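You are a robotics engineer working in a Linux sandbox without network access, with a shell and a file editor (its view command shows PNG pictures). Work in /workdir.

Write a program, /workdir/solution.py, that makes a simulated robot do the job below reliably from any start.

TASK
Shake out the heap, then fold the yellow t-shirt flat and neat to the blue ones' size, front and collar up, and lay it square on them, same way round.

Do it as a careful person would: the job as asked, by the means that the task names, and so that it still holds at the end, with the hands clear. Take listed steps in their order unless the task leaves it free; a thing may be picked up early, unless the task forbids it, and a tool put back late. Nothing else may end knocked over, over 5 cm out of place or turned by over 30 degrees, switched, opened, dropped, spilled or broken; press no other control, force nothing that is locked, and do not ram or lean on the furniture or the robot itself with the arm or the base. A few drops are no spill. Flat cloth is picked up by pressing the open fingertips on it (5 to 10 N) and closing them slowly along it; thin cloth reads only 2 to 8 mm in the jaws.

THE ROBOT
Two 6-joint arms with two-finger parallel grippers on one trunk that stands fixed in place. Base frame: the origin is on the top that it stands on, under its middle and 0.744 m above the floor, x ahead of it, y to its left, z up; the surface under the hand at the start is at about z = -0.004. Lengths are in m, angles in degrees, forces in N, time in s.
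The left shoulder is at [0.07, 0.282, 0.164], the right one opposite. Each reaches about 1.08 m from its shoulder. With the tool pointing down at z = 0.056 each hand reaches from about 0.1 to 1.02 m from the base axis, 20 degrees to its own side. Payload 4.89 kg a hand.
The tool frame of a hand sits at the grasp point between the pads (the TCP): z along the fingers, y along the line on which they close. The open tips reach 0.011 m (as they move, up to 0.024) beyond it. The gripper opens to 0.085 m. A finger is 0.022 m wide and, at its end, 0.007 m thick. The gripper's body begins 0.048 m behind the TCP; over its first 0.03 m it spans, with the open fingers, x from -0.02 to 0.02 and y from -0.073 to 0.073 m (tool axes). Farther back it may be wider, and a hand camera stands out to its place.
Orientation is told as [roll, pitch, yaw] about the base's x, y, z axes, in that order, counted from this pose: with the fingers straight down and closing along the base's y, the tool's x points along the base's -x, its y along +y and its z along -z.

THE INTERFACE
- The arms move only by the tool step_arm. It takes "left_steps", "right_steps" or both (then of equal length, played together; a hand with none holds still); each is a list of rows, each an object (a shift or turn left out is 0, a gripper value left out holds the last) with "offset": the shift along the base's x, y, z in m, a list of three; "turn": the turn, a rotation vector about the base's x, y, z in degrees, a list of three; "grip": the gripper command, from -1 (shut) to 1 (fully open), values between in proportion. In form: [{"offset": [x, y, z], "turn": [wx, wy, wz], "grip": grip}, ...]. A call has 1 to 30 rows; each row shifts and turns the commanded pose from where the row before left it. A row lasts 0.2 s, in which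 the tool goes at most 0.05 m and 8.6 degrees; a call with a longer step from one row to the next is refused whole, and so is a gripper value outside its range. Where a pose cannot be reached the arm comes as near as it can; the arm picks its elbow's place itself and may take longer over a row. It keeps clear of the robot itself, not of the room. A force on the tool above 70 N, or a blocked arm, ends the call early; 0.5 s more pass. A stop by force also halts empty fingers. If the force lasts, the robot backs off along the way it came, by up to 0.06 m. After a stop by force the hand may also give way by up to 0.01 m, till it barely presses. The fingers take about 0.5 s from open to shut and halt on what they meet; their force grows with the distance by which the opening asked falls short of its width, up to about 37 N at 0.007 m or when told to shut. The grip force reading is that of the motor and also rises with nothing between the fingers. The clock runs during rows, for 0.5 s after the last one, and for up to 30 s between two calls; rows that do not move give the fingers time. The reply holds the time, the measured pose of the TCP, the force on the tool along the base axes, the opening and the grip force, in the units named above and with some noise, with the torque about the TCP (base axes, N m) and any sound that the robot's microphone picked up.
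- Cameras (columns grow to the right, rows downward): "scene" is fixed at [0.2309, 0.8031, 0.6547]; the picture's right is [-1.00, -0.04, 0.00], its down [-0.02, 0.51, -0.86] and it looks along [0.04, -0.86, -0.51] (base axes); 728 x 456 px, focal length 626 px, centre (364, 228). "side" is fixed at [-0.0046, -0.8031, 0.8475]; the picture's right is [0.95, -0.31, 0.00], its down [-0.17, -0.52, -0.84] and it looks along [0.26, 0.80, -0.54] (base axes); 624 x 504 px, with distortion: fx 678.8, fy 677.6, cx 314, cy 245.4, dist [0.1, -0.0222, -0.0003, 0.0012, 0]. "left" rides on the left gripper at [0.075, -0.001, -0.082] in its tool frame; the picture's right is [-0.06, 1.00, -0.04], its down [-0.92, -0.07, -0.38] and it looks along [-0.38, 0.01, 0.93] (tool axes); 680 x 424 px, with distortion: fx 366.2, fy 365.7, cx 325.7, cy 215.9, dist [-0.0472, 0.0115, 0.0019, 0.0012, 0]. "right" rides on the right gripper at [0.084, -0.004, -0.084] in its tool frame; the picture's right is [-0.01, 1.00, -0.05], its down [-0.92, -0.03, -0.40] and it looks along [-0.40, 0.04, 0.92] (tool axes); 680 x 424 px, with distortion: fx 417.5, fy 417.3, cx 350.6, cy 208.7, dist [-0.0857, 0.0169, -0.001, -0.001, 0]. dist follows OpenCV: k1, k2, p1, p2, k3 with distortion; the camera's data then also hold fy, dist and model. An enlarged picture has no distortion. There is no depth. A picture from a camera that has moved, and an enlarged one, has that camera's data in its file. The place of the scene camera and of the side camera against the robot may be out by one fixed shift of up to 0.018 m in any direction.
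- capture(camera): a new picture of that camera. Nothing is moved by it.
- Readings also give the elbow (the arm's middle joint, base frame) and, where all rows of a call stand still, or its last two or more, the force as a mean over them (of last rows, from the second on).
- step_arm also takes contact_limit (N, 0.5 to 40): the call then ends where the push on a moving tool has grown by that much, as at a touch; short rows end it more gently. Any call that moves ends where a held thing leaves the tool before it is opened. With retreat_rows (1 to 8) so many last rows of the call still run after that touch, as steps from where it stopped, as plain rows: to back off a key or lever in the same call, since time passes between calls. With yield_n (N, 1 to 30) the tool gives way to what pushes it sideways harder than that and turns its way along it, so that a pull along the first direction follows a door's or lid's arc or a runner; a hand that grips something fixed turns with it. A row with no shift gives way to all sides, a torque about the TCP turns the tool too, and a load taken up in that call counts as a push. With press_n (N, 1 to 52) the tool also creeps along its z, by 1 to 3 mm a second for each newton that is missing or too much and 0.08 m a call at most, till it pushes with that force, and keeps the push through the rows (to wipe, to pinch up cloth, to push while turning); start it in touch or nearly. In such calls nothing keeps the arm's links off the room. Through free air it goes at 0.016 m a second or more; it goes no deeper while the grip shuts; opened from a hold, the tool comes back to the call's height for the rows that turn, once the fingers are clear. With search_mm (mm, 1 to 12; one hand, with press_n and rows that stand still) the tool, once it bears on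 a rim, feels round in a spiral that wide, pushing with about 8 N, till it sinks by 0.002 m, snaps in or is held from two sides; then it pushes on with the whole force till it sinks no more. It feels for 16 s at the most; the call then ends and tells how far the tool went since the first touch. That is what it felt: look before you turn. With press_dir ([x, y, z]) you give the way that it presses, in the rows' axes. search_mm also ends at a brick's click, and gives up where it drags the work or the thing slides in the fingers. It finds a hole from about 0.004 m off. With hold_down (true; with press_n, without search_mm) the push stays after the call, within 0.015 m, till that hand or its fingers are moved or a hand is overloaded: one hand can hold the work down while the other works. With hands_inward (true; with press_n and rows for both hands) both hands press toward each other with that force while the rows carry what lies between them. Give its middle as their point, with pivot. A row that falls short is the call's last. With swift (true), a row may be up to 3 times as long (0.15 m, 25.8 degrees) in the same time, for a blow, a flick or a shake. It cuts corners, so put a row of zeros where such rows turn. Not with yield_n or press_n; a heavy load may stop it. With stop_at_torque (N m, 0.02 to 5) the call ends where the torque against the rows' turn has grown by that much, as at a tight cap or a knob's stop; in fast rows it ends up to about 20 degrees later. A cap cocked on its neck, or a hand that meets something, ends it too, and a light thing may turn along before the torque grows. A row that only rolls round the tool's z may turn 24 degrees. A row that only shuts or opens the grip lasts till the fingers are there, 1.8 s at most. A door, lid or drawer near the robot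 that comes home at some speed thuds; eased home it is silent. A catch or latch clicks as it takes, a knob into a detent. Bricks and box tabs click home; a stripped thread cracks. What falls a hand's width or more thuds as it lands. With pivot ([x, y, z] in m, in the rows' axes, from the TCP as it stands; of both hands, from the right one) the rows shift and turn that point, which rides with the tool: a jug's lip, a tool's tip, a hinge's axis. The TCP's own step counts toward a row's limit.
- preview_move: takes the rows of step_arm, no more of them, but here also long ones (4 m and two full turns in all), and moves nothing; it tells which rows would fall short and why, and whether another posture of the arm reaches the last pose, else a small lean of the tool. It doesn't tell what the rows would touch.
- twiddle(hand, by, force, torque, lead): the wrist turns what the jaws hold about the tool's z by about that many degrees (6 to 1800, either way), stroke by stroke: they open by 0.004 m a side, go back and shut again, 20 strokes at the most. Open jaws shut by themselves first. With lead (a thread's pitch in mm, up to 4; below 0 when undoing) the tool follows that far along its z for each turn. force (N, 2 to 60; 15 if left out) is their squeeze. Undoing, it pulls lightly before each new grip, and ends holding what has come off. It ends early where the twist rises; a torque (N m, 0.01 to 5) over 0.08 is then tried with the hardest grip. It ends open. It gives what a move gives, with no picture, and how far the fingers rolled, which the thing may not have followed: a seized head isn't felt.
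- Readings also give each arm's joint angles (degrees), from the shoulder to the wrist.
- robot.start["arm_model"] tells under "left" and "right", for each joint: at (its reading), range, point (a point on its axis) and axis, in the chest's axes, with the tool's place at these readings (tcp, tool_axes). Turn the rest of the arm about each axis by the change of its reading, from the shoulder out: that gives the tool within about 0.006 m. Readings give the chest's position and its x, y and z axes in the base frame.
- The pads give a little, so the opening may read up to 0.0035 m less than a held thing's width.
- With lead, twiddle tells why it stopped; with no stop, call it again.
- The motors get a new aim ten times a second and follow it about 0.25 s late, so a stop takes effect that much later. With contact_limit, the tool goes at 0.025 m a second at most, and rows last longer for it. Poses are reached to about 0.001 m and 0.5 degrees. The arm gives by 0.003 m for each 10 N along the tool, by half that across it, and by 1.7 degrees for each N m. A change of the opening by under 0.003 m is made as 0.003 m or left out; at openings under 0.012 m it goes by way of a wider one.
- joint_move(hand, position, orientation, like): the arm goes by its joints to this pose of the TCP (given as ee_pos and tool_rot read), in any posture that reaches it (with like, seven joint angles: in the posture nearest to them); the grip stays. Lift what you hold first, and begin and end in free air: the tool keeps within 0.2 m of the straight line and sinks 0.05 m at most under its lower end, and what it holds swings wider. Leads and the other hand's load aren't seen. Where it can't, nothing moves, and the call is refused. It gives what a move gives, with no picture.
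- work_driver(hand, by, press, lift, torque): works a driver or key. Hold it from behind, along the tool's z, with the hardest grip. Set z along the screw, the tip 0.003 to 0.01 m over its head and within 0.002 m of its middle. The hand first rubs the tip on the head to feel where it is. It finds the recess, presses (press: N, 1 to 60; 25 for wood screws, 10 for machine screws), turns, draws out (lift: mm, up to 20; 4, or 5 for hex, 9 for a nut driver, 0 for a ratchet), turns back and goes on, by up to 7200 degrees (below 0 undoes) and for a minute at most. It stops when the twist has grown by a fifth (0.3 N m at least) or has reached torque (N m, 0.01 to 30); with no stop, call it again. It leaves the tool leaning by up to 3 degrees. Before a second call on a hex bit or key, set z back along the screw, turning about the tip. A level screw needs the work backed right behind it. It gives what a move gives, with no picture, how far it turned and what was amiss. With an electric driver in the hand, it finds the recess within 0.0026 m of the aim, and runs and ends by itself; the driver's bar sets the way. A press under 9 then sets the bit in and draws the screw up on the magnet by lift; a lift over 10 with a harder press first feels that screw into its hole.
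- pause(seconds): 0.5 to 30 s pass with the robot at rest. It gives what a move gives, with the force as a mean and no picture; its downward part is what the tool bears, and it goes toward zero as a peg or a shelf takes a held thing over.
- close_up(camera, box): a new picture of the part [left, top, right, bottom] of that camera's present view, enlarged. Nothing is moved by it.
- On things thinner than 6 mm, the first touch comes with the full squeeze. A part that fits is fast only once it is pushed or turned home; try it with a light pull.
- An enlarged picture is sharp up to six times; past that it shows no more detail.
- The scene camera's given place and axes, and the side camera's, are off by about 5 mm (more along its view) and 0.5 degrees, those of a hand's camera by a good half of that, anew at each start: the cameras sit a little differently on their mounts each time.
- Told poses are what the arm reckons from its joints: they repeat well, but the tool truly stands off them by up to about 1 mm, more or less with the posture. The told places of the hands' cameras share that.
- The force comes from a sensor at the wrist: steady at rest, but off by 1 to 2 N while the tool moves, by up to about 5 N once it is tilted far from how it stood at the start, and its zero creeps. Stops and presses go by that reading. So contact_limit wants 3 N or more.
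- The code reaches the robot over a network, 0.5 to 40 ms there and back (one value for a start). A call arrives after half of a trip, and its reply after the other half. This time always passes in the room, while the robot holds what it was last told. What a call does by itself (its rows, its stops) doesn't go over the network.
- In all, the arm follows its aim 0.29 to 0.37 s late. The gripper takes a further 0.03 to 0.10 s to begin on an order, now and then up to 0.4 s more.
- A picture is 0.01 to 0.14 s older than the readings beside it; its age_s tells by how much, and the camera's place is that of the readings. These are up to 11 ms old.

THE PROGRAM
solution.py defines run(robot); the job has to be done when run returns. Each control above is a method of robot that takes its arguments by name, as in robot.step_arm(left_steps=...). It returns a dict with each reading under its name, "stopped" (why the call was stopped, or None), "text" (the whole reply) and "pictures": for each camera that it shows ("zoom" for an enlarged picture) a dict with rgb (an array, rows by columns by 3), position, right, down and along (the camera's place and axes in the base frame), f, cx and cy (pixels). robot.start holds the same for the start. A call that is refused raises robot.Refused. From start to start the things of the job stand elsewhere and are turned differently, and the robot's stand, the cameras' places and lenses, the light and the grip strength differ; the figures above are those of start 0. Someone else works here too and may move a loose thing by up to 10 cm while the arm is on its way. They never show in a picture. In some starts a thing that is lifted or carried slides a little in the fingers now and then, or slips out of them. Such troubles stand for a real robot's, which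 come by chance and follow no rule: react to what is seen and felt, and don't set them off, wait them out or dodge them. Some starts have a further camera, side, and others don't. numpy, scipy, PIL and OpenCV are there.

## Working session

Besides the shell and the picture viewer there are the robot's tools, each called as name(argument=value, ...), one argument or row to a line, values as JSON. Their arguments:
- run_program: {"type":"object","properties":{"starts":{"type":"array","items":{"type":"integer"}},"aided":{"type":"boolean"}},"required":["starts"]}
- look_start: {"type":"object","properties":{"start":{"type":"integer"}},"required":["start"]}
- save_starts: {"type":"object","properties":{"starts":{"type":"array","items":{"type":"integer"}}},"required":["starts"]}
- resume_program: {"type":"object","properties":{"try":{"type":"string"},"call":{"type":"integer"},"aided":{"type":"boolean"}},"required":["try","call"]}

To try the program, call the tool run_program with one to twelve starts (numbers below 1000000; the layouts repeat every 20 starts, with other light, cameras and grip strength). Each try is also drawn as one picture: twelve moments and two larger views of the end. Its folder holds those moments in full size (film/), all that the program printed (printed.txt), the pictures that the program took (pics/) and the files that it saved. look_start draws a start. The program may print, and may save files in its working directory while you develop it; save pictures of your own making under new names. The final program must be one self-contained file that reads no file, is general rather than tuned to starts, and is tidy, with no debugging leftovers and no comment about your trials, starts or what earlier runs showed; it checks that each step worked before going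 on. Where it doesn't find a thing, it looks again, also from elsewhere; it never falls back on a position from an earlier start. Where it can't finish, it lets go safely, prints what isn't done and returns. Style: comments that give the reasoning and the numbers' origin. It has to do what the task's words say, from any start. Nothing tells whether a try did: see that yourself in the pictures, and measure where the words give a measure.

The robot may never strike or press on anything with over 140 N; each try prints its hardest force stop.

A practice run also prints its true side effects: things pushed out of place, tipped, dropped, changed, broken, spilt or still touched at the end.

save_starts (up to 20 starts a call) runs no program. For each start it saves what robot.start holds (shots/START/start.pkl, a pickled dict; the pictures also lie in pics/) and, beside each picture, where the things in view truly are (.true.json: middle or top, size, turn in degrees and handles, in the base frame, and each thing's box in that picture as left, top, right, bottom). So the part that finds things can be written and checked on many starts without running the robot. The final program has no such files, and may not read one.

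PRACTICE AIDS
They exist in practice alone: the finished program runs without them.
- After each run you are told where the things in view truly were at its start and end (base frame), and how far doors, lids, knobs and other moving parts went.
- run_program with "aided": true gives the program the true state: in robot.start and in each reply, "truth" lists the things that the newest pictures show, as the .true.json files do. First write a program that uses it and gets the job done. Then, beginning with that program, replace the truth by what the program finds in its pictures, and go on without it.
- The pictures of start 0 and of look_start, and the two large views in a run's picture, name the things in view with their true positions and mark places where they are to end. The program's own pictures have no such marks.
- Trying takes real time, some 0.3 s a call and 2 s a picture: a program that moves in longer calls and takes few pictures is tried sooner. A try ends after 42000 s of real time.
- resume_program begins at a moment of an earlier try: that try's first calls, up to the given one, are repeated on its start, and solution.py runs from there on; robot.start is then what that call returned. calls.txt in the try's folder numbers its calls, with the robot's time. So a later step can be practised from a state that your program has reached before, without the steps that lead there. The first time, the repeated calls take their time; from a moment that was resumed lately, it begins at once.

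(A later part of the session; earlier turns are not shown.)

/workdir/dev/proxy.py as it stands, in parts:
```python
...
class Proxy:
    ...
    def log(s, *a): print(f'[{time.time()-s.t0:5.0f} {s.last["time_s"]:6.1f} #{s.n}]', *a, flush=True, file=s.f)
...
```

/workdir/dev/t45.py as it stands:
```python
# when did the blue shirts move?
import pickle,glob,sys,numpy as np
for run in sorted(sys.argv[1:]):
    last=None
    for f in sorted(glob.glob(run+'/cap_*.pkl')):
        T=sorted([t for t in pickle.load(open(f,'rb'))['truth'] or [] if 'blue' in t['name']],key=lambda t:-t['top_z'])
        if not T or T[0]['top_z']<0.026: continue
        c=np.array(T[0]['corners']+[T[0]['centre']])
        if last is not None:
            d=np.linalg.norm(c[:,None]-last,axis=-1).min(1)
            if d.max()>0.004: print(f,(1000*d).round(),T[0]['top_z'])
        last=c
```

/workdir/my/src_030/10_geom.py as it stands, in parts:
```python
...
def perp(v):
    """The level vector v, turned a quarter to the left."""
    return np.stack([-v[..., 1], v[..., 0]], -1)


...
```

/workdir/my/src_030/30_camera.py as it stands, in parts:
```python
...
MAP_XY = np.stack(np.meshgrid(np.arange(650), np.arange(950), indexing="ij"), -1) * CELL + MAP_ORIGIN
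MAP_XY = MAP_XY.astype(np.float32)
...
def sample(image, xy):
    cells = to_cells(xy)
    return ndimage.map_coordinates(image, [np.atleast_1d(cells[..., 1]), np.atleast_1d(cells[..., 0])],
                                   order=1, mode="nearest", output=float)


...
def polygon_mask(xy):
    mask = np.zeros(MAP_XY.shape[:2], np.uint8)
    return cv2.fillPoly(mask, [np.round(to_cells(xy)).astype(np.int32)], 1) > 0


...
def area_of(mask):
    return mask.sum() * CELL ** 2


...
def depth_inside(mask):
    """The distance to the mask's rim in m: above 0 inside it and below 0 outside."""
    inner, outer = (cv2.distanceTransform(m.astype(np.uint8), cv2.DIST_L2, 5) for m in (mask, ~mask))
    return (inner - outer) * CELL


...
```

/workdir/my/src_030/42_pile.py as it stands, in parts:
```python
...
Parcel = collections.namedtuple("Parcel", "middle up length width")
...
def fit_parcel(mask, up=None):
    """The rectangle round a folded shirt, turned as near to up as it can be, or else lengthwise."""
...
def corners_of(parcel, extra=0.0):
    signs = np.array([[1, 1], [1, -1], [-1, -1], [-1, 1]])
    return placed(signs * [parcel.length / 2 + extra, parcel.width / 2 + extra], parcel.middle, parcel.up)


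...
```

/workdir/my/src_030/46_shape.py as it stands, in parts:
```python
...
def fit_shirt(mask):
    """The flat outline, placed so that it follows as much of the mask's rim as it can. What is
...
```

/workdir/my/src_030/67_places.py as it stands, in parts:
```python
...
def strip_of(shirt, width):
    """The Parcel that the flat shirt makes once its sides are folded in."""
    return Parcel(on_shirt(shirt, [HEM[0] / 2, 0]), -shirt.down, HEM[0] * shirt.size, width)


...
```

View /workdir/my/m.png

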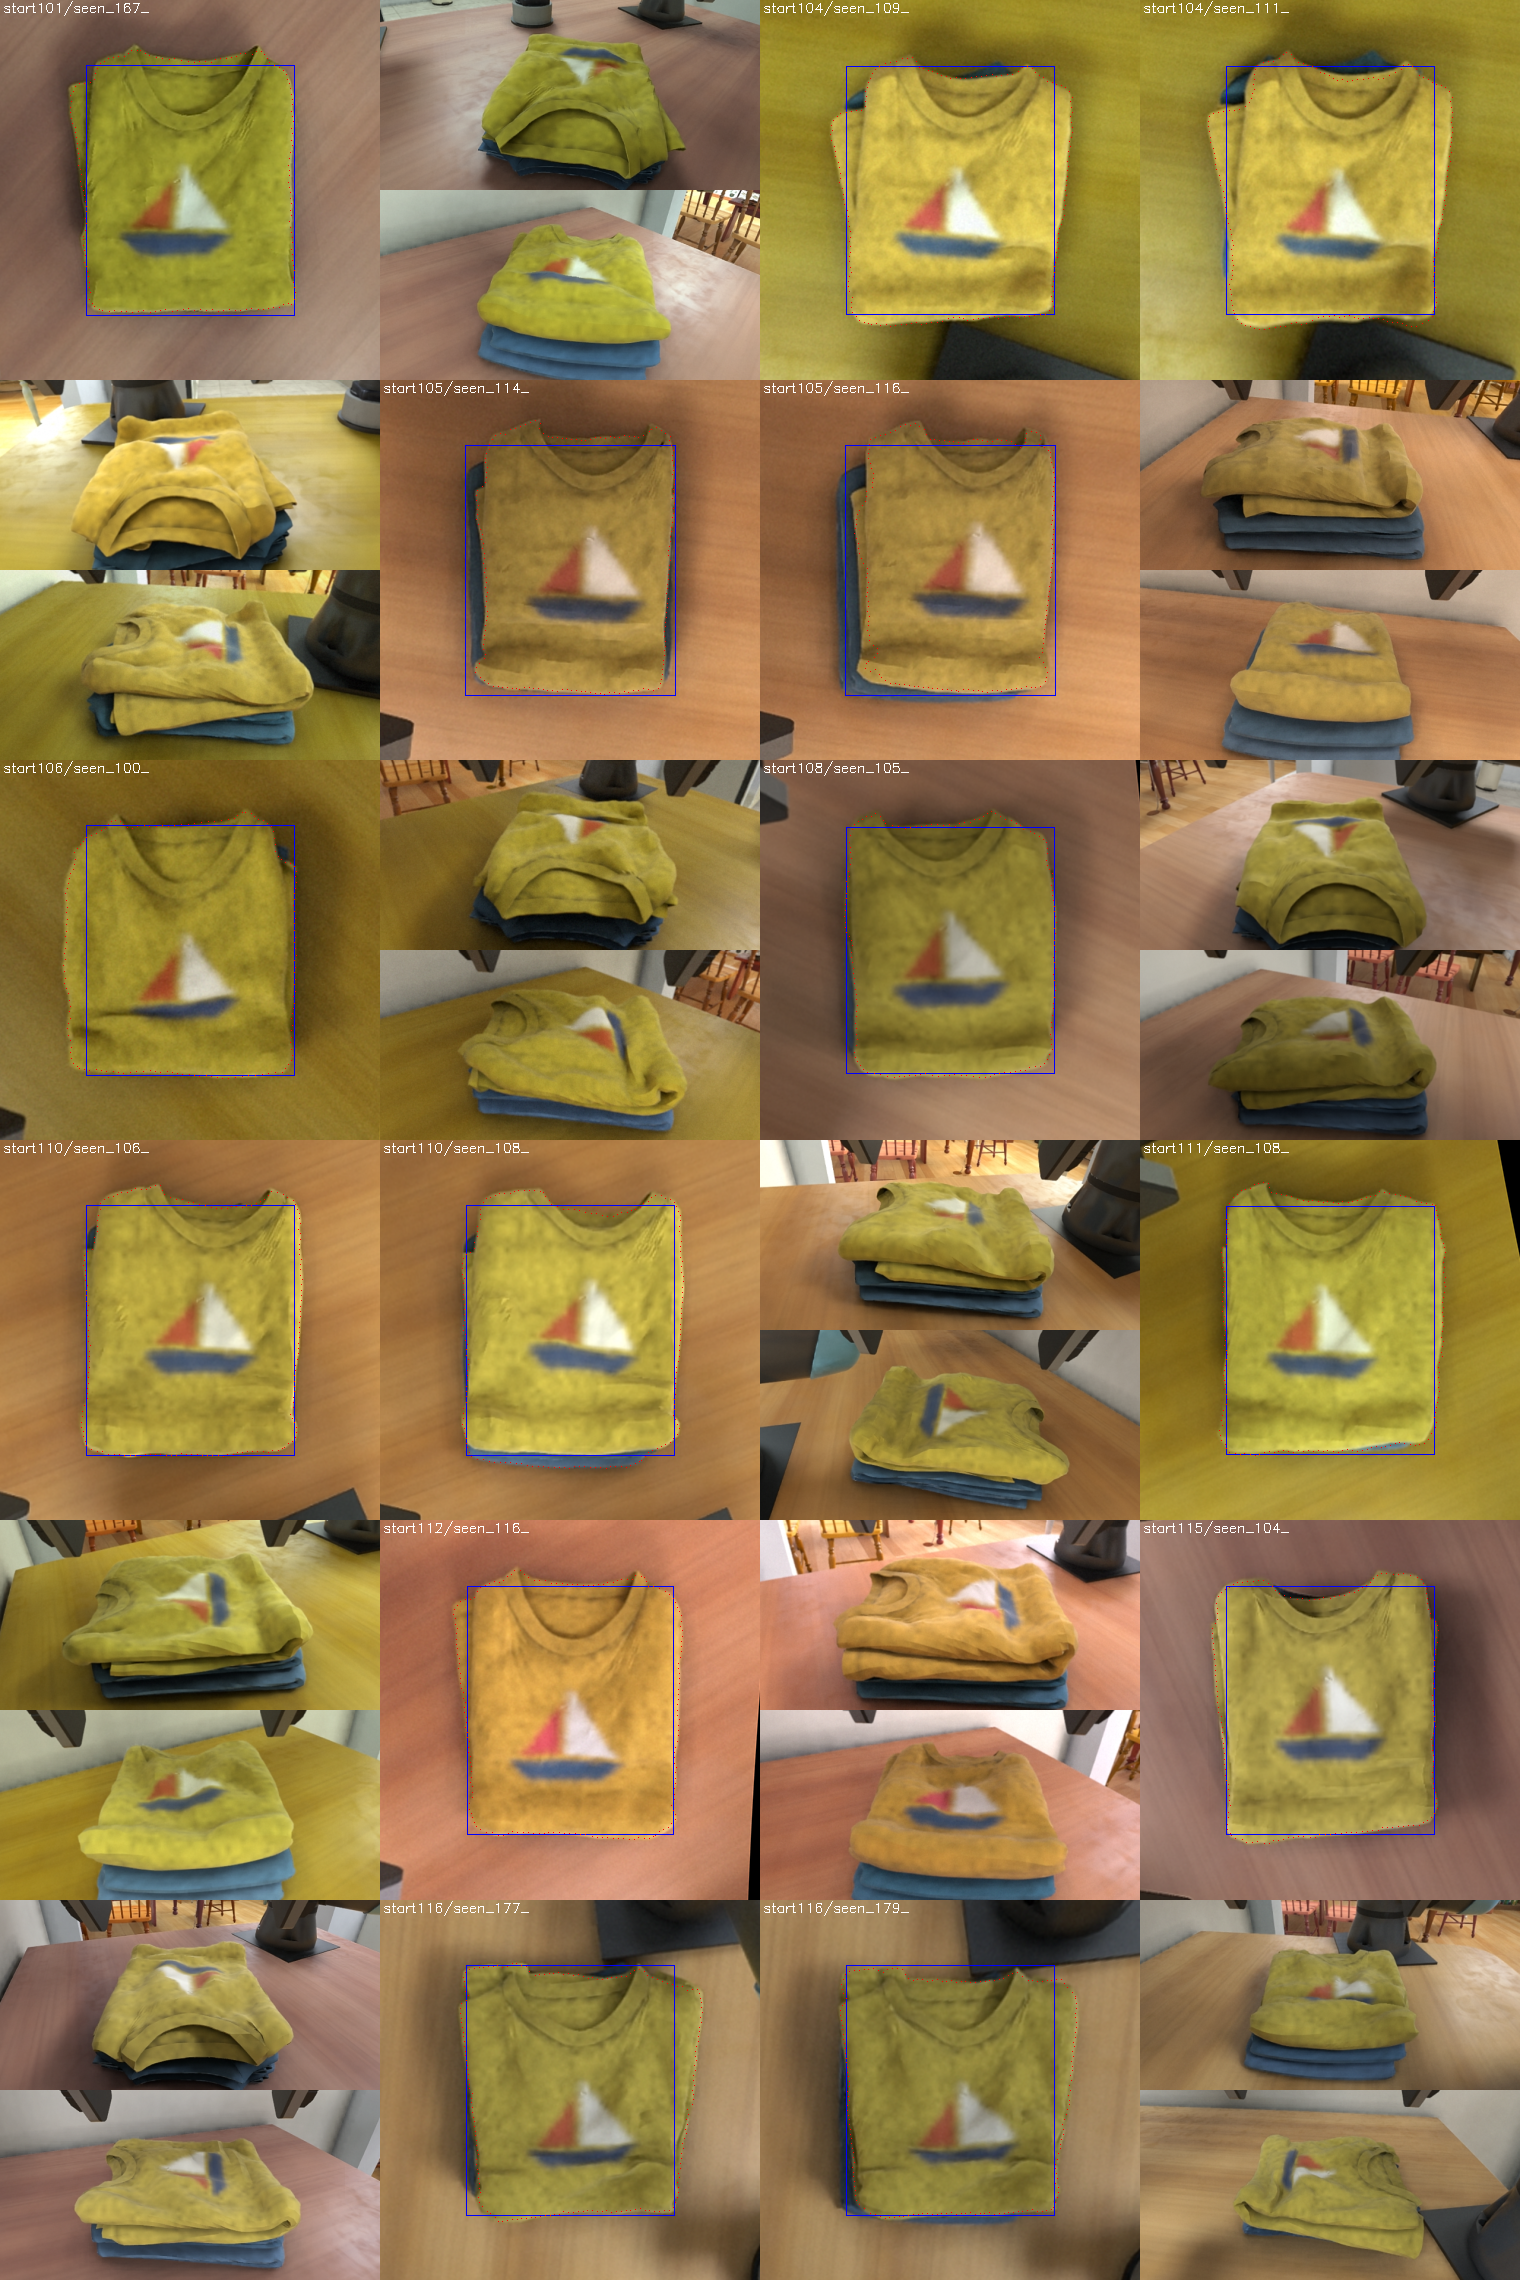

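```bash
cd /workdir && cat > dev/t46.py <<'E'
# widths along strips, parcels and tops (minus the pile's width)
exec(open('/workdir/dev/seen.py').read().split("if __name__")[0])
out={'strip':[],'parcel':[],'top':[],'blue':[]}
for run in sorted(sys.argv[1:]):
    F=sorted(glob.glob(f'{run}/seen_*')); D=[pickle.load(open(f,'rb')) for f in F]
    M=[np.unpackbits(d['mask'])[:MAP_XY[...,0].size].reshape(MAP_XY.shape[:2])>0 for d in D]; A=[area_of(m) for m in M]; H=[round(d['height']-d['room'][3],3) for d in D]
    for i in range(1,len(F)):
        P=D[i]['pile'] and Parcel(*D[i]['pile'])
        if 'blue_stack' in F[i]: e=P; kind='blue'
        elif H[i]==0.007 and A[i]<0.087<A[i-1]:
            k=max(j for j in range(i) if H[j]==0.004); s=fit_shirt(M[k]); e=strip_of(s,P.width); kind='strip'
        elif H[i]==0.012 and H[i-1]==0.007: kind='parcel'
        elif H[i]>0.045: e=P; kind='top'
        else: continue
        p=fit_parcel(M[i],e.up); q=(MAP_XY[M[i]]-p.middle)@np.array([p.up,perp(p.up)]).T
        w=[np.ptp(q[np.abs(q[:,0]-x)<0.004,1])-P.width for x in np.linspace(p.length/2-0.03,-p.length/2+0.02,7 if kind=='strip' else 4)]
        out[kind].append((F[i][5:25],np.array(w)*1000))
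for k in out:
    for n,w in out[k]: print(k,n,w.round())
    print(k,'median',np.median([w for n,w in out[k]],0).round())
E
python3 dev/t46.py runs/030_*; python3 dev/t46.py runs/023_* | grep median
```

```text
strip 030_start101/seen_14 [-8.  1.  1.  2.  7.  6.  1.]
strip 030_start103/seen_16 [67. 62. 29. 14. 20. 11. -2.]
strip 030_start104/seen_08 [-6.  1.  6.  7.  5.  5.  5.]
strip 030_start105/seen_09 [-27. -31. -25. -21. -17. -11. -11.]
strip 030_start106/seen_07 [-7. 13. 12. 13. 14.  8.  0.]
strip 030_start108/seen_08 [-21.  -3.  -1.   1.   2.  -0.   0.]
strip 030_start110/seen_08 [-6.  2.  5.  6.  6.  2. -5.]
strip 030_start111/seen_08 [ -9.  -1.   5.  11.   9.   5. -11.]
strip 030_start112/seen_09 [-19. -10.  -5.   2.   5.   1.  -7.]
strip 030_start113/seen_16 [19. 21. 13.  7.  4.  1. -7.]
strip 030_start115/seen_08 [-7. -4.  1.  6.  7.  2.  3.]
strip 030_start116/seen_09 [-54. -34. -35. -33. -27. -26. -28.]
strip 030_start116/seen_15 [-3. -1. -1.  1.  7.  9.  6.]
strip median [-7. -1.  1.  6.  6.  2. -2.]
parcel 030_start101/seen_15 [ 4.  8. 11. 12.]
parcel 030_start104/seen_09 [-1.  8.  9. 10.]
parcel 030_start105/seen_10 [-14. -16. -14. -14.]
parcel 030_start106/seen_08 [-115.    9.   15.   18.]
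parcel 030_start108/seen_09 [-0. -4.  3.  5.]
parcel 030_start110/seen_09 [5. 3. 5. 7.]
parcel 030_start111/seen_09 [-11.   0.   5.   8.]
parcel 030_start112/seen_10 [-5.  1.  1.  5.]
parcel 030_start115/seen_09 [1. 3. 6. 9.]
parcel 030_start116/seen_16 [13.  8.  5.  8.]
parcel median [-1.  3.  5.  8.]
top 030_start101/seen_16 [11.  5. -2. -1.]
top 030_start104/seen_10 [-0. 20.  2. -4.]
top 030_start104/seen_11 [-5. 22.  1. -2.]
top 030_start105/seen_11 [-18. -14. -24. -20.]
top 030_start105/seen_11 [-20. -10. -24. -24.]
top 030_start106/seen_10 [-2. 17. 19. 11.]
top 030_start108/seen_10 [-9.  2. -7. -9.]
top 030_start110/seen_10 [-3.  6. -1.  7.]
top 030_start110/seen_10 [-3.  9.  2. -5.]
top 030_start111/seen_10 [ 6. 12.  7.  7.]
top 030_start112/seen_11 [18. 11.  2.  1.]
top 030_start115/seen_10 [ 8. 11.  3.  3.]
top 030_start116/seen_17 [27. 18.  3. -6.]
top 030_start116/seen_17 [25. 15.  6. -3.]
top median [-1. 11.  2. -2.]
blue 030_start101/seen_15 [ 3.  3. -0. -3.]
blue 030_start104/seen_09 [ 4. -2. -3. -4.]
blue 030_start105/seen_10 [ 2.  2. -2. -6.]
blue 030_start106/seen_08 [-0.  1. -2. -6.]
blue 030_start108/seen_09 [-6.  4.  3. -2.]
blue 030_start110/seen_09 [ 0.  0. -2. -5.]
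blue 030_start111/seen_09 [ 3.  3. -0. -4.]
blue 030_start112/seen_10 [ -6.  -5.  -8. -13.]
blue 030_start115/seen_09 [-2. -2. -5. -9.]
blue 030_start116/seen_16 [ 2.  3. -0. -5.]
blue median [ 1.  1. -2. -5.]
strip median [-2.  3.  2.  3.  2. -0. -4.]
parcel median [-2.  2.  4.  8.]
top median [7. 7. 1. 0.]
blue median [ 2.  3. -0. -4.]
```

```bash
cd /workdir && cat > dev/t47.py <<'E'
# low hand positions near the pile
exec(open('/workdir/dev/seen.py').read().split("if __name__")[0])
for run in sorted(sys.argv[1:]):
    P=Parcel(*pickle.load(open(sorted(glob.glob(f'{run}/seen_*yellow*'))[0],'rb'))['pile']); dep=-depth_inside(polygon_mask(corners_of(P))); tag=''
    for l in open(run+'/log.txt'):
        if '>>' in l: tag=l.split('>>')[1].split()[0]
        for h,p,F,o in re.findall(r'([lr]):(\[[^\]]*\]) F(\[[^\]]*\]) o([\d.]+)',l):
            p=np.array(eval(p)); g=sample(dep,p[:2])[0]
            if p[2]<0.07 and g-float(o)/2000<0.05 and tag!='stack': print(run[5:],l[:20],tag,h,p,'gap',round(g,3),'open',o,F)
    for f in sorted(glob.glob(f'{run}/seen_*yellow*')):
        d=pickle.load(open(f,'rb')); m=np.unpackbits(d['mask'])[:MAP_XY[...,0].size].reshape(MAP_XY.shape[:2])>0
        if dep[m].min()<0.015 and 'stack' not in f: print(f,'cloth gap',round(dep[m].min(),3))
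E
python3 dev/t47.py runs/030_start10[48] runs/023_start81 | cut -c1-170; python3 dev/t45.py runs/030_start10[48] runs/023_start81
```

```text
023_start81 [  921  103.2 #47]   lay_flat r [0.286 0.096 0.067] gap 0.063 open 48.4 [0.3,-0.2,0.6]
023_start81 [  932  104.5 #48]   lay_flat r [0.286 0.096 0.018] gap 0.063 open 48.4 [0.2,-0.5,2.0]
023_start81 [ 1216  125.9 #58]   fold r [ 0.207 -0.063  0.068] gap 0.038 open 48.4 [-0.6,0.0,0.4]
023_start81 [ 1242  127.2 #59]   fold r [ 0.211 -0.059  0.019] gap 0.036 open 48.4 [-1.1,-1.1,4.0]
023_start81 [ 1673  160.0 #76]   draw_out l [0.307 0.11  0.068] gap 0.061 open 48.0 [0.0,-0.2,0.4]
023_start81 [ 1689  161.2 #77]   draw_out l [0.307 0.11  0.018] gap 0.062 open 48.4 [-0.2,-0.2,5.1]
023_start81 [ 2648  225.1 #107]  fold l [ 0.196 -0.047  0.068] gap 0.056 open 48.0 [-0.1,-0.1,0.3]
023_start81 [ 2648  225.1 #107]  fold r [0.447 0.042 0.067] gap 0.054 open 48.0 [0.0,-0.3,0.6]
023_start81 [ 2671  226.3 #108]  fold l [ 0.197 -0.047  0.019] gap 0.055 open 48.0 [0.0,0.2,2.6]
023_start81 [ 2671  226.3 #108]  fold r [0.448 0.043 0.019] gap 0.055 open 48.4 [-0.7,-0.8,6.1]
023_start81 [ 3697  309.3 #155]  draw_out l [ 0.246 -0.108  0.062] gap 0.013 open 60.1 [-0.1,-0.4,0.4]
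023_start81 [ 3738  311.6 #156]  draw_out l [ 0.271 -0.095  0.066] gap -0.013 open 0.0 [-0.4,0.1,-0.3]
023_start81 [ 3763  313.1 #157]  draw_out l [ 0.247 -0.108  0.065] gap 0.012 open 60.5 [0.3,0.3,0.0]
023_start81 [ 3785  319.6 #162]  draw_out l [ 0.243 -0.11   0.062] gap 0.016 open 72.4 [-0.1,0.2,0.3]
023_start81 [ 3814  321.3 #163]  draw_out l [ 0.276 -0.099  0.066] gap -0.012 open 2.3 [-0.7,-0.1,0.1]
023_start81 [ 4368  383.8 #190]  lay_flat l [ 0.246 -0.006  0.068] gap 0.038 open 48.0 [0.0,-0.3,0.4]
023_start81 [ 4375  385.1 #191]  lay_flat l [ 0.246 -0.006  0.021] gap 0.037 open 48.8 [-1.3,0.6,7.8]
023_start81 [ 4503  405.7 #201]  lay_flat r [ 0.192 -0.044  0.068] gap 0.06 open 48.4 [-0.2,-0.3,0.5]
023_start81 [ 4508  407.0 #202]  lay_flat r [ 0.192 -0.044  0.018] gap 0.06 open 48.4 [0.2,-1.0,3.0]
023_start81 [ 4613  419.2 #208]  lay_flat r [ 0.475 -0.004  0.034] gap 0.032 open 3.6 [0.0,1.3,0.1]
runs/023_start81/seen_057_yellow_lay_flat.pkl cloth gap -0.003
runs/023_start81/seen_106_yellow_lay_flat.pkl cloth gap -0.006
runs/023_start81/seen_153_yellow_free_the_hands.pkl cloth gap -0.086
runs/023_start81/seen_160_yellow_draw_out.pkl cloth gap -0.086
runs/023_start81/seen_189_yellow_spread_by_ends.pkl cloth gap 0.003
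runs/023_start81/seen_200_yellow_lay_flat.pkl cloth gap -0.011
runs/023_start81/seen_211_yellow_lay_flat.pkl cloth gap -0.016
030_start104 [   50   34.5 #23]   draw_out l [ 0.238 -0.126  0.065] gap 0.069 open 60.1 [0.5,0.5,0.4]
030_start104 [   68   35.8 #24]   draw_out l [ 0.239 -0.126  0.017] gap 0.069 open 60.7 [0.0,1.6,7.9]
030_start104 [  793   89.2 #48]   spread_by_ends r [ 0.257 -0.177  0.031] gap 0.014 open 3.6 [0.6,2.1,0.6]
030_start104 [  874  118.8 #52]   lay_flat r [ 0.346 -0.122  0.064] gap 0.049 open 47.5 [0.1,-0.5,0.2]
030_start104 [  891  120.2 #53]   lay_flat r [ 0.347 -0.122  0.015] gap 0.049 open 47.9 [-0.7,-1.6,6.1]
030_start104 [ 1463  181.9 #81]   fold l [ 0.245 -0.135  0.064] gap 0.058 open 52.5 [-0.4,0.2,0.3]
030_start104 [ 1463  181.9 #81]   fold r [ 0.401 -0.122  0.064] gap 0.058 open 40.9 [-0.1,-0.8,1.3]
030_start104 [ 1479  183.2 #82]   fold l [ 0.245 -0.136  0.016] gap 0.058 open 52.8 [-0.5,0.8,6.0]
030_start104 [ 1479  183.2 #82]   fold r [ 0.392 -0.122  0.018] gap 0.053 open 41.6 [-2.3,-0.6,10.4]
030_start104 [ 1572  187.1 #84]   fold l [ 0.245 -0.135  0.017] gap 0.059 open 52.1 [0.0,1.2,0.9]
030_start104 [ 1572  187.1 #84]   fold r [ 0.392 -0.122  0.019] gap 0.052 open 41.3 [0.5,-0.3,2.0]
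030_start104 [ 1587  188.0 #85]   fold l [ 0.245 -0.135  0.063] gap 0.059 open 52.1 [-0.2,0.6,-0.2]
030_start104 [ 1587  188.0 #85]   fold r [ 0.402 -0.122  0.063] gap 0.059 open 41.3 [0.0,-0.8,0.8]
030_start104 [ 1595  194.3 #88]   fold l [ 0.244 -0.131  0.064] gap 0.062 open 45.9 [-0.1,0.2,0.4]
030_start104 [ 1595  194.3 #88]   fold r [ 0.402 -0.119  0.064] gap 0.06 open 41.3 [-0.1,-0.7,1.5]
030_start104 [ 1610  195.6 #89]   fold l [ 0.244 -0.132  0.017] gap 0.062 open 46.5 [-1.4,1.4,8.9]
030_start104 [ 1610  195.6 #89]   fold r [ 0.392 -0.119  0.018] gap 0.055 open 41.6 [-1.6,-0.7,11.4]
runs/030_start104/seen_051_yellow_spread_by_ends.pkl cloth gap 0.002
030_start108 [ 1012  141.4 #63]   lay_flat r [ 0.473 -0.16   0.032] gap 0.051 open 2.4 [-4.0,1.9,0.9]
030_start108 [ 1631  196.8 #89]   fold l [ 0.404 -0.218  0.043] gap -0.011 open 5.1 [-0.5,-0.4,1.6]
runs/030_start108/seen_066_yellow_lay_flat.pkl cloth gap -0.011
runs/030_start108/seen_074_yellow_fold.pkl cloth gap -0.008
runs/030_start108/seen_084_yellow_fold.pkl cloth gap 0.003
runs/030_start108/seen_092_yellow_fold.pkl cloth gap -0.014
runs/023_start81/cap_064_left_fold.pkl [0. 0. 7. 6. 0.] 0.035
runs/023_start81/cap_106_right_lay_flat.pkl [0. 0. 4. 0. 0.] 0.035
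runs/023_start81/cap_113_left_fold.pkl [0. 0. 5. 0. 0.] 0.035
runs/023_start81/cap_151_right_stack.pkl [4. 2. 1. 0. 1.] 0.034
runs/023_start81/cap_200_left_lay_flat.pkl [26. 20. 16. 23. 19.] 0.035
runs/023_start81/cap_211_left_lay_flat.pkl [0. 0. 5. 0. 1.] 0.035
runs/030_start104/cap_051_left_spread_by_ends.pkl [13. 11. 12. 19. 10.] 0.033
runs/030_start104/cap_105_right_stage.pkl [ 3. 15. 13.  2.  1.] 0.032
runs/030_start104/cap_107_right_stage.pkl [ 9. 15. 13.  3.  1.] 0.032
runs/030_start108/cap_066_left_lay_flat.pkl [ 0.  0. 38.  0.  1.] 0.032
runs/030_start108/cap_092_right_fold.pkl [ 5.  6. 16.  5.  7.] 0.033
runs/030_start108/cap_099_right_stage.pkl [0. 0. 4. 1. 0.] 0.033
runs/030_start108/cap_101_right_stage.pkl [2. 2. 1. 4. 2.] 0.033
runs/030_start108/cap_103_right_stage.pkl [1. 2. 2. 5. 2.] 0.032
```

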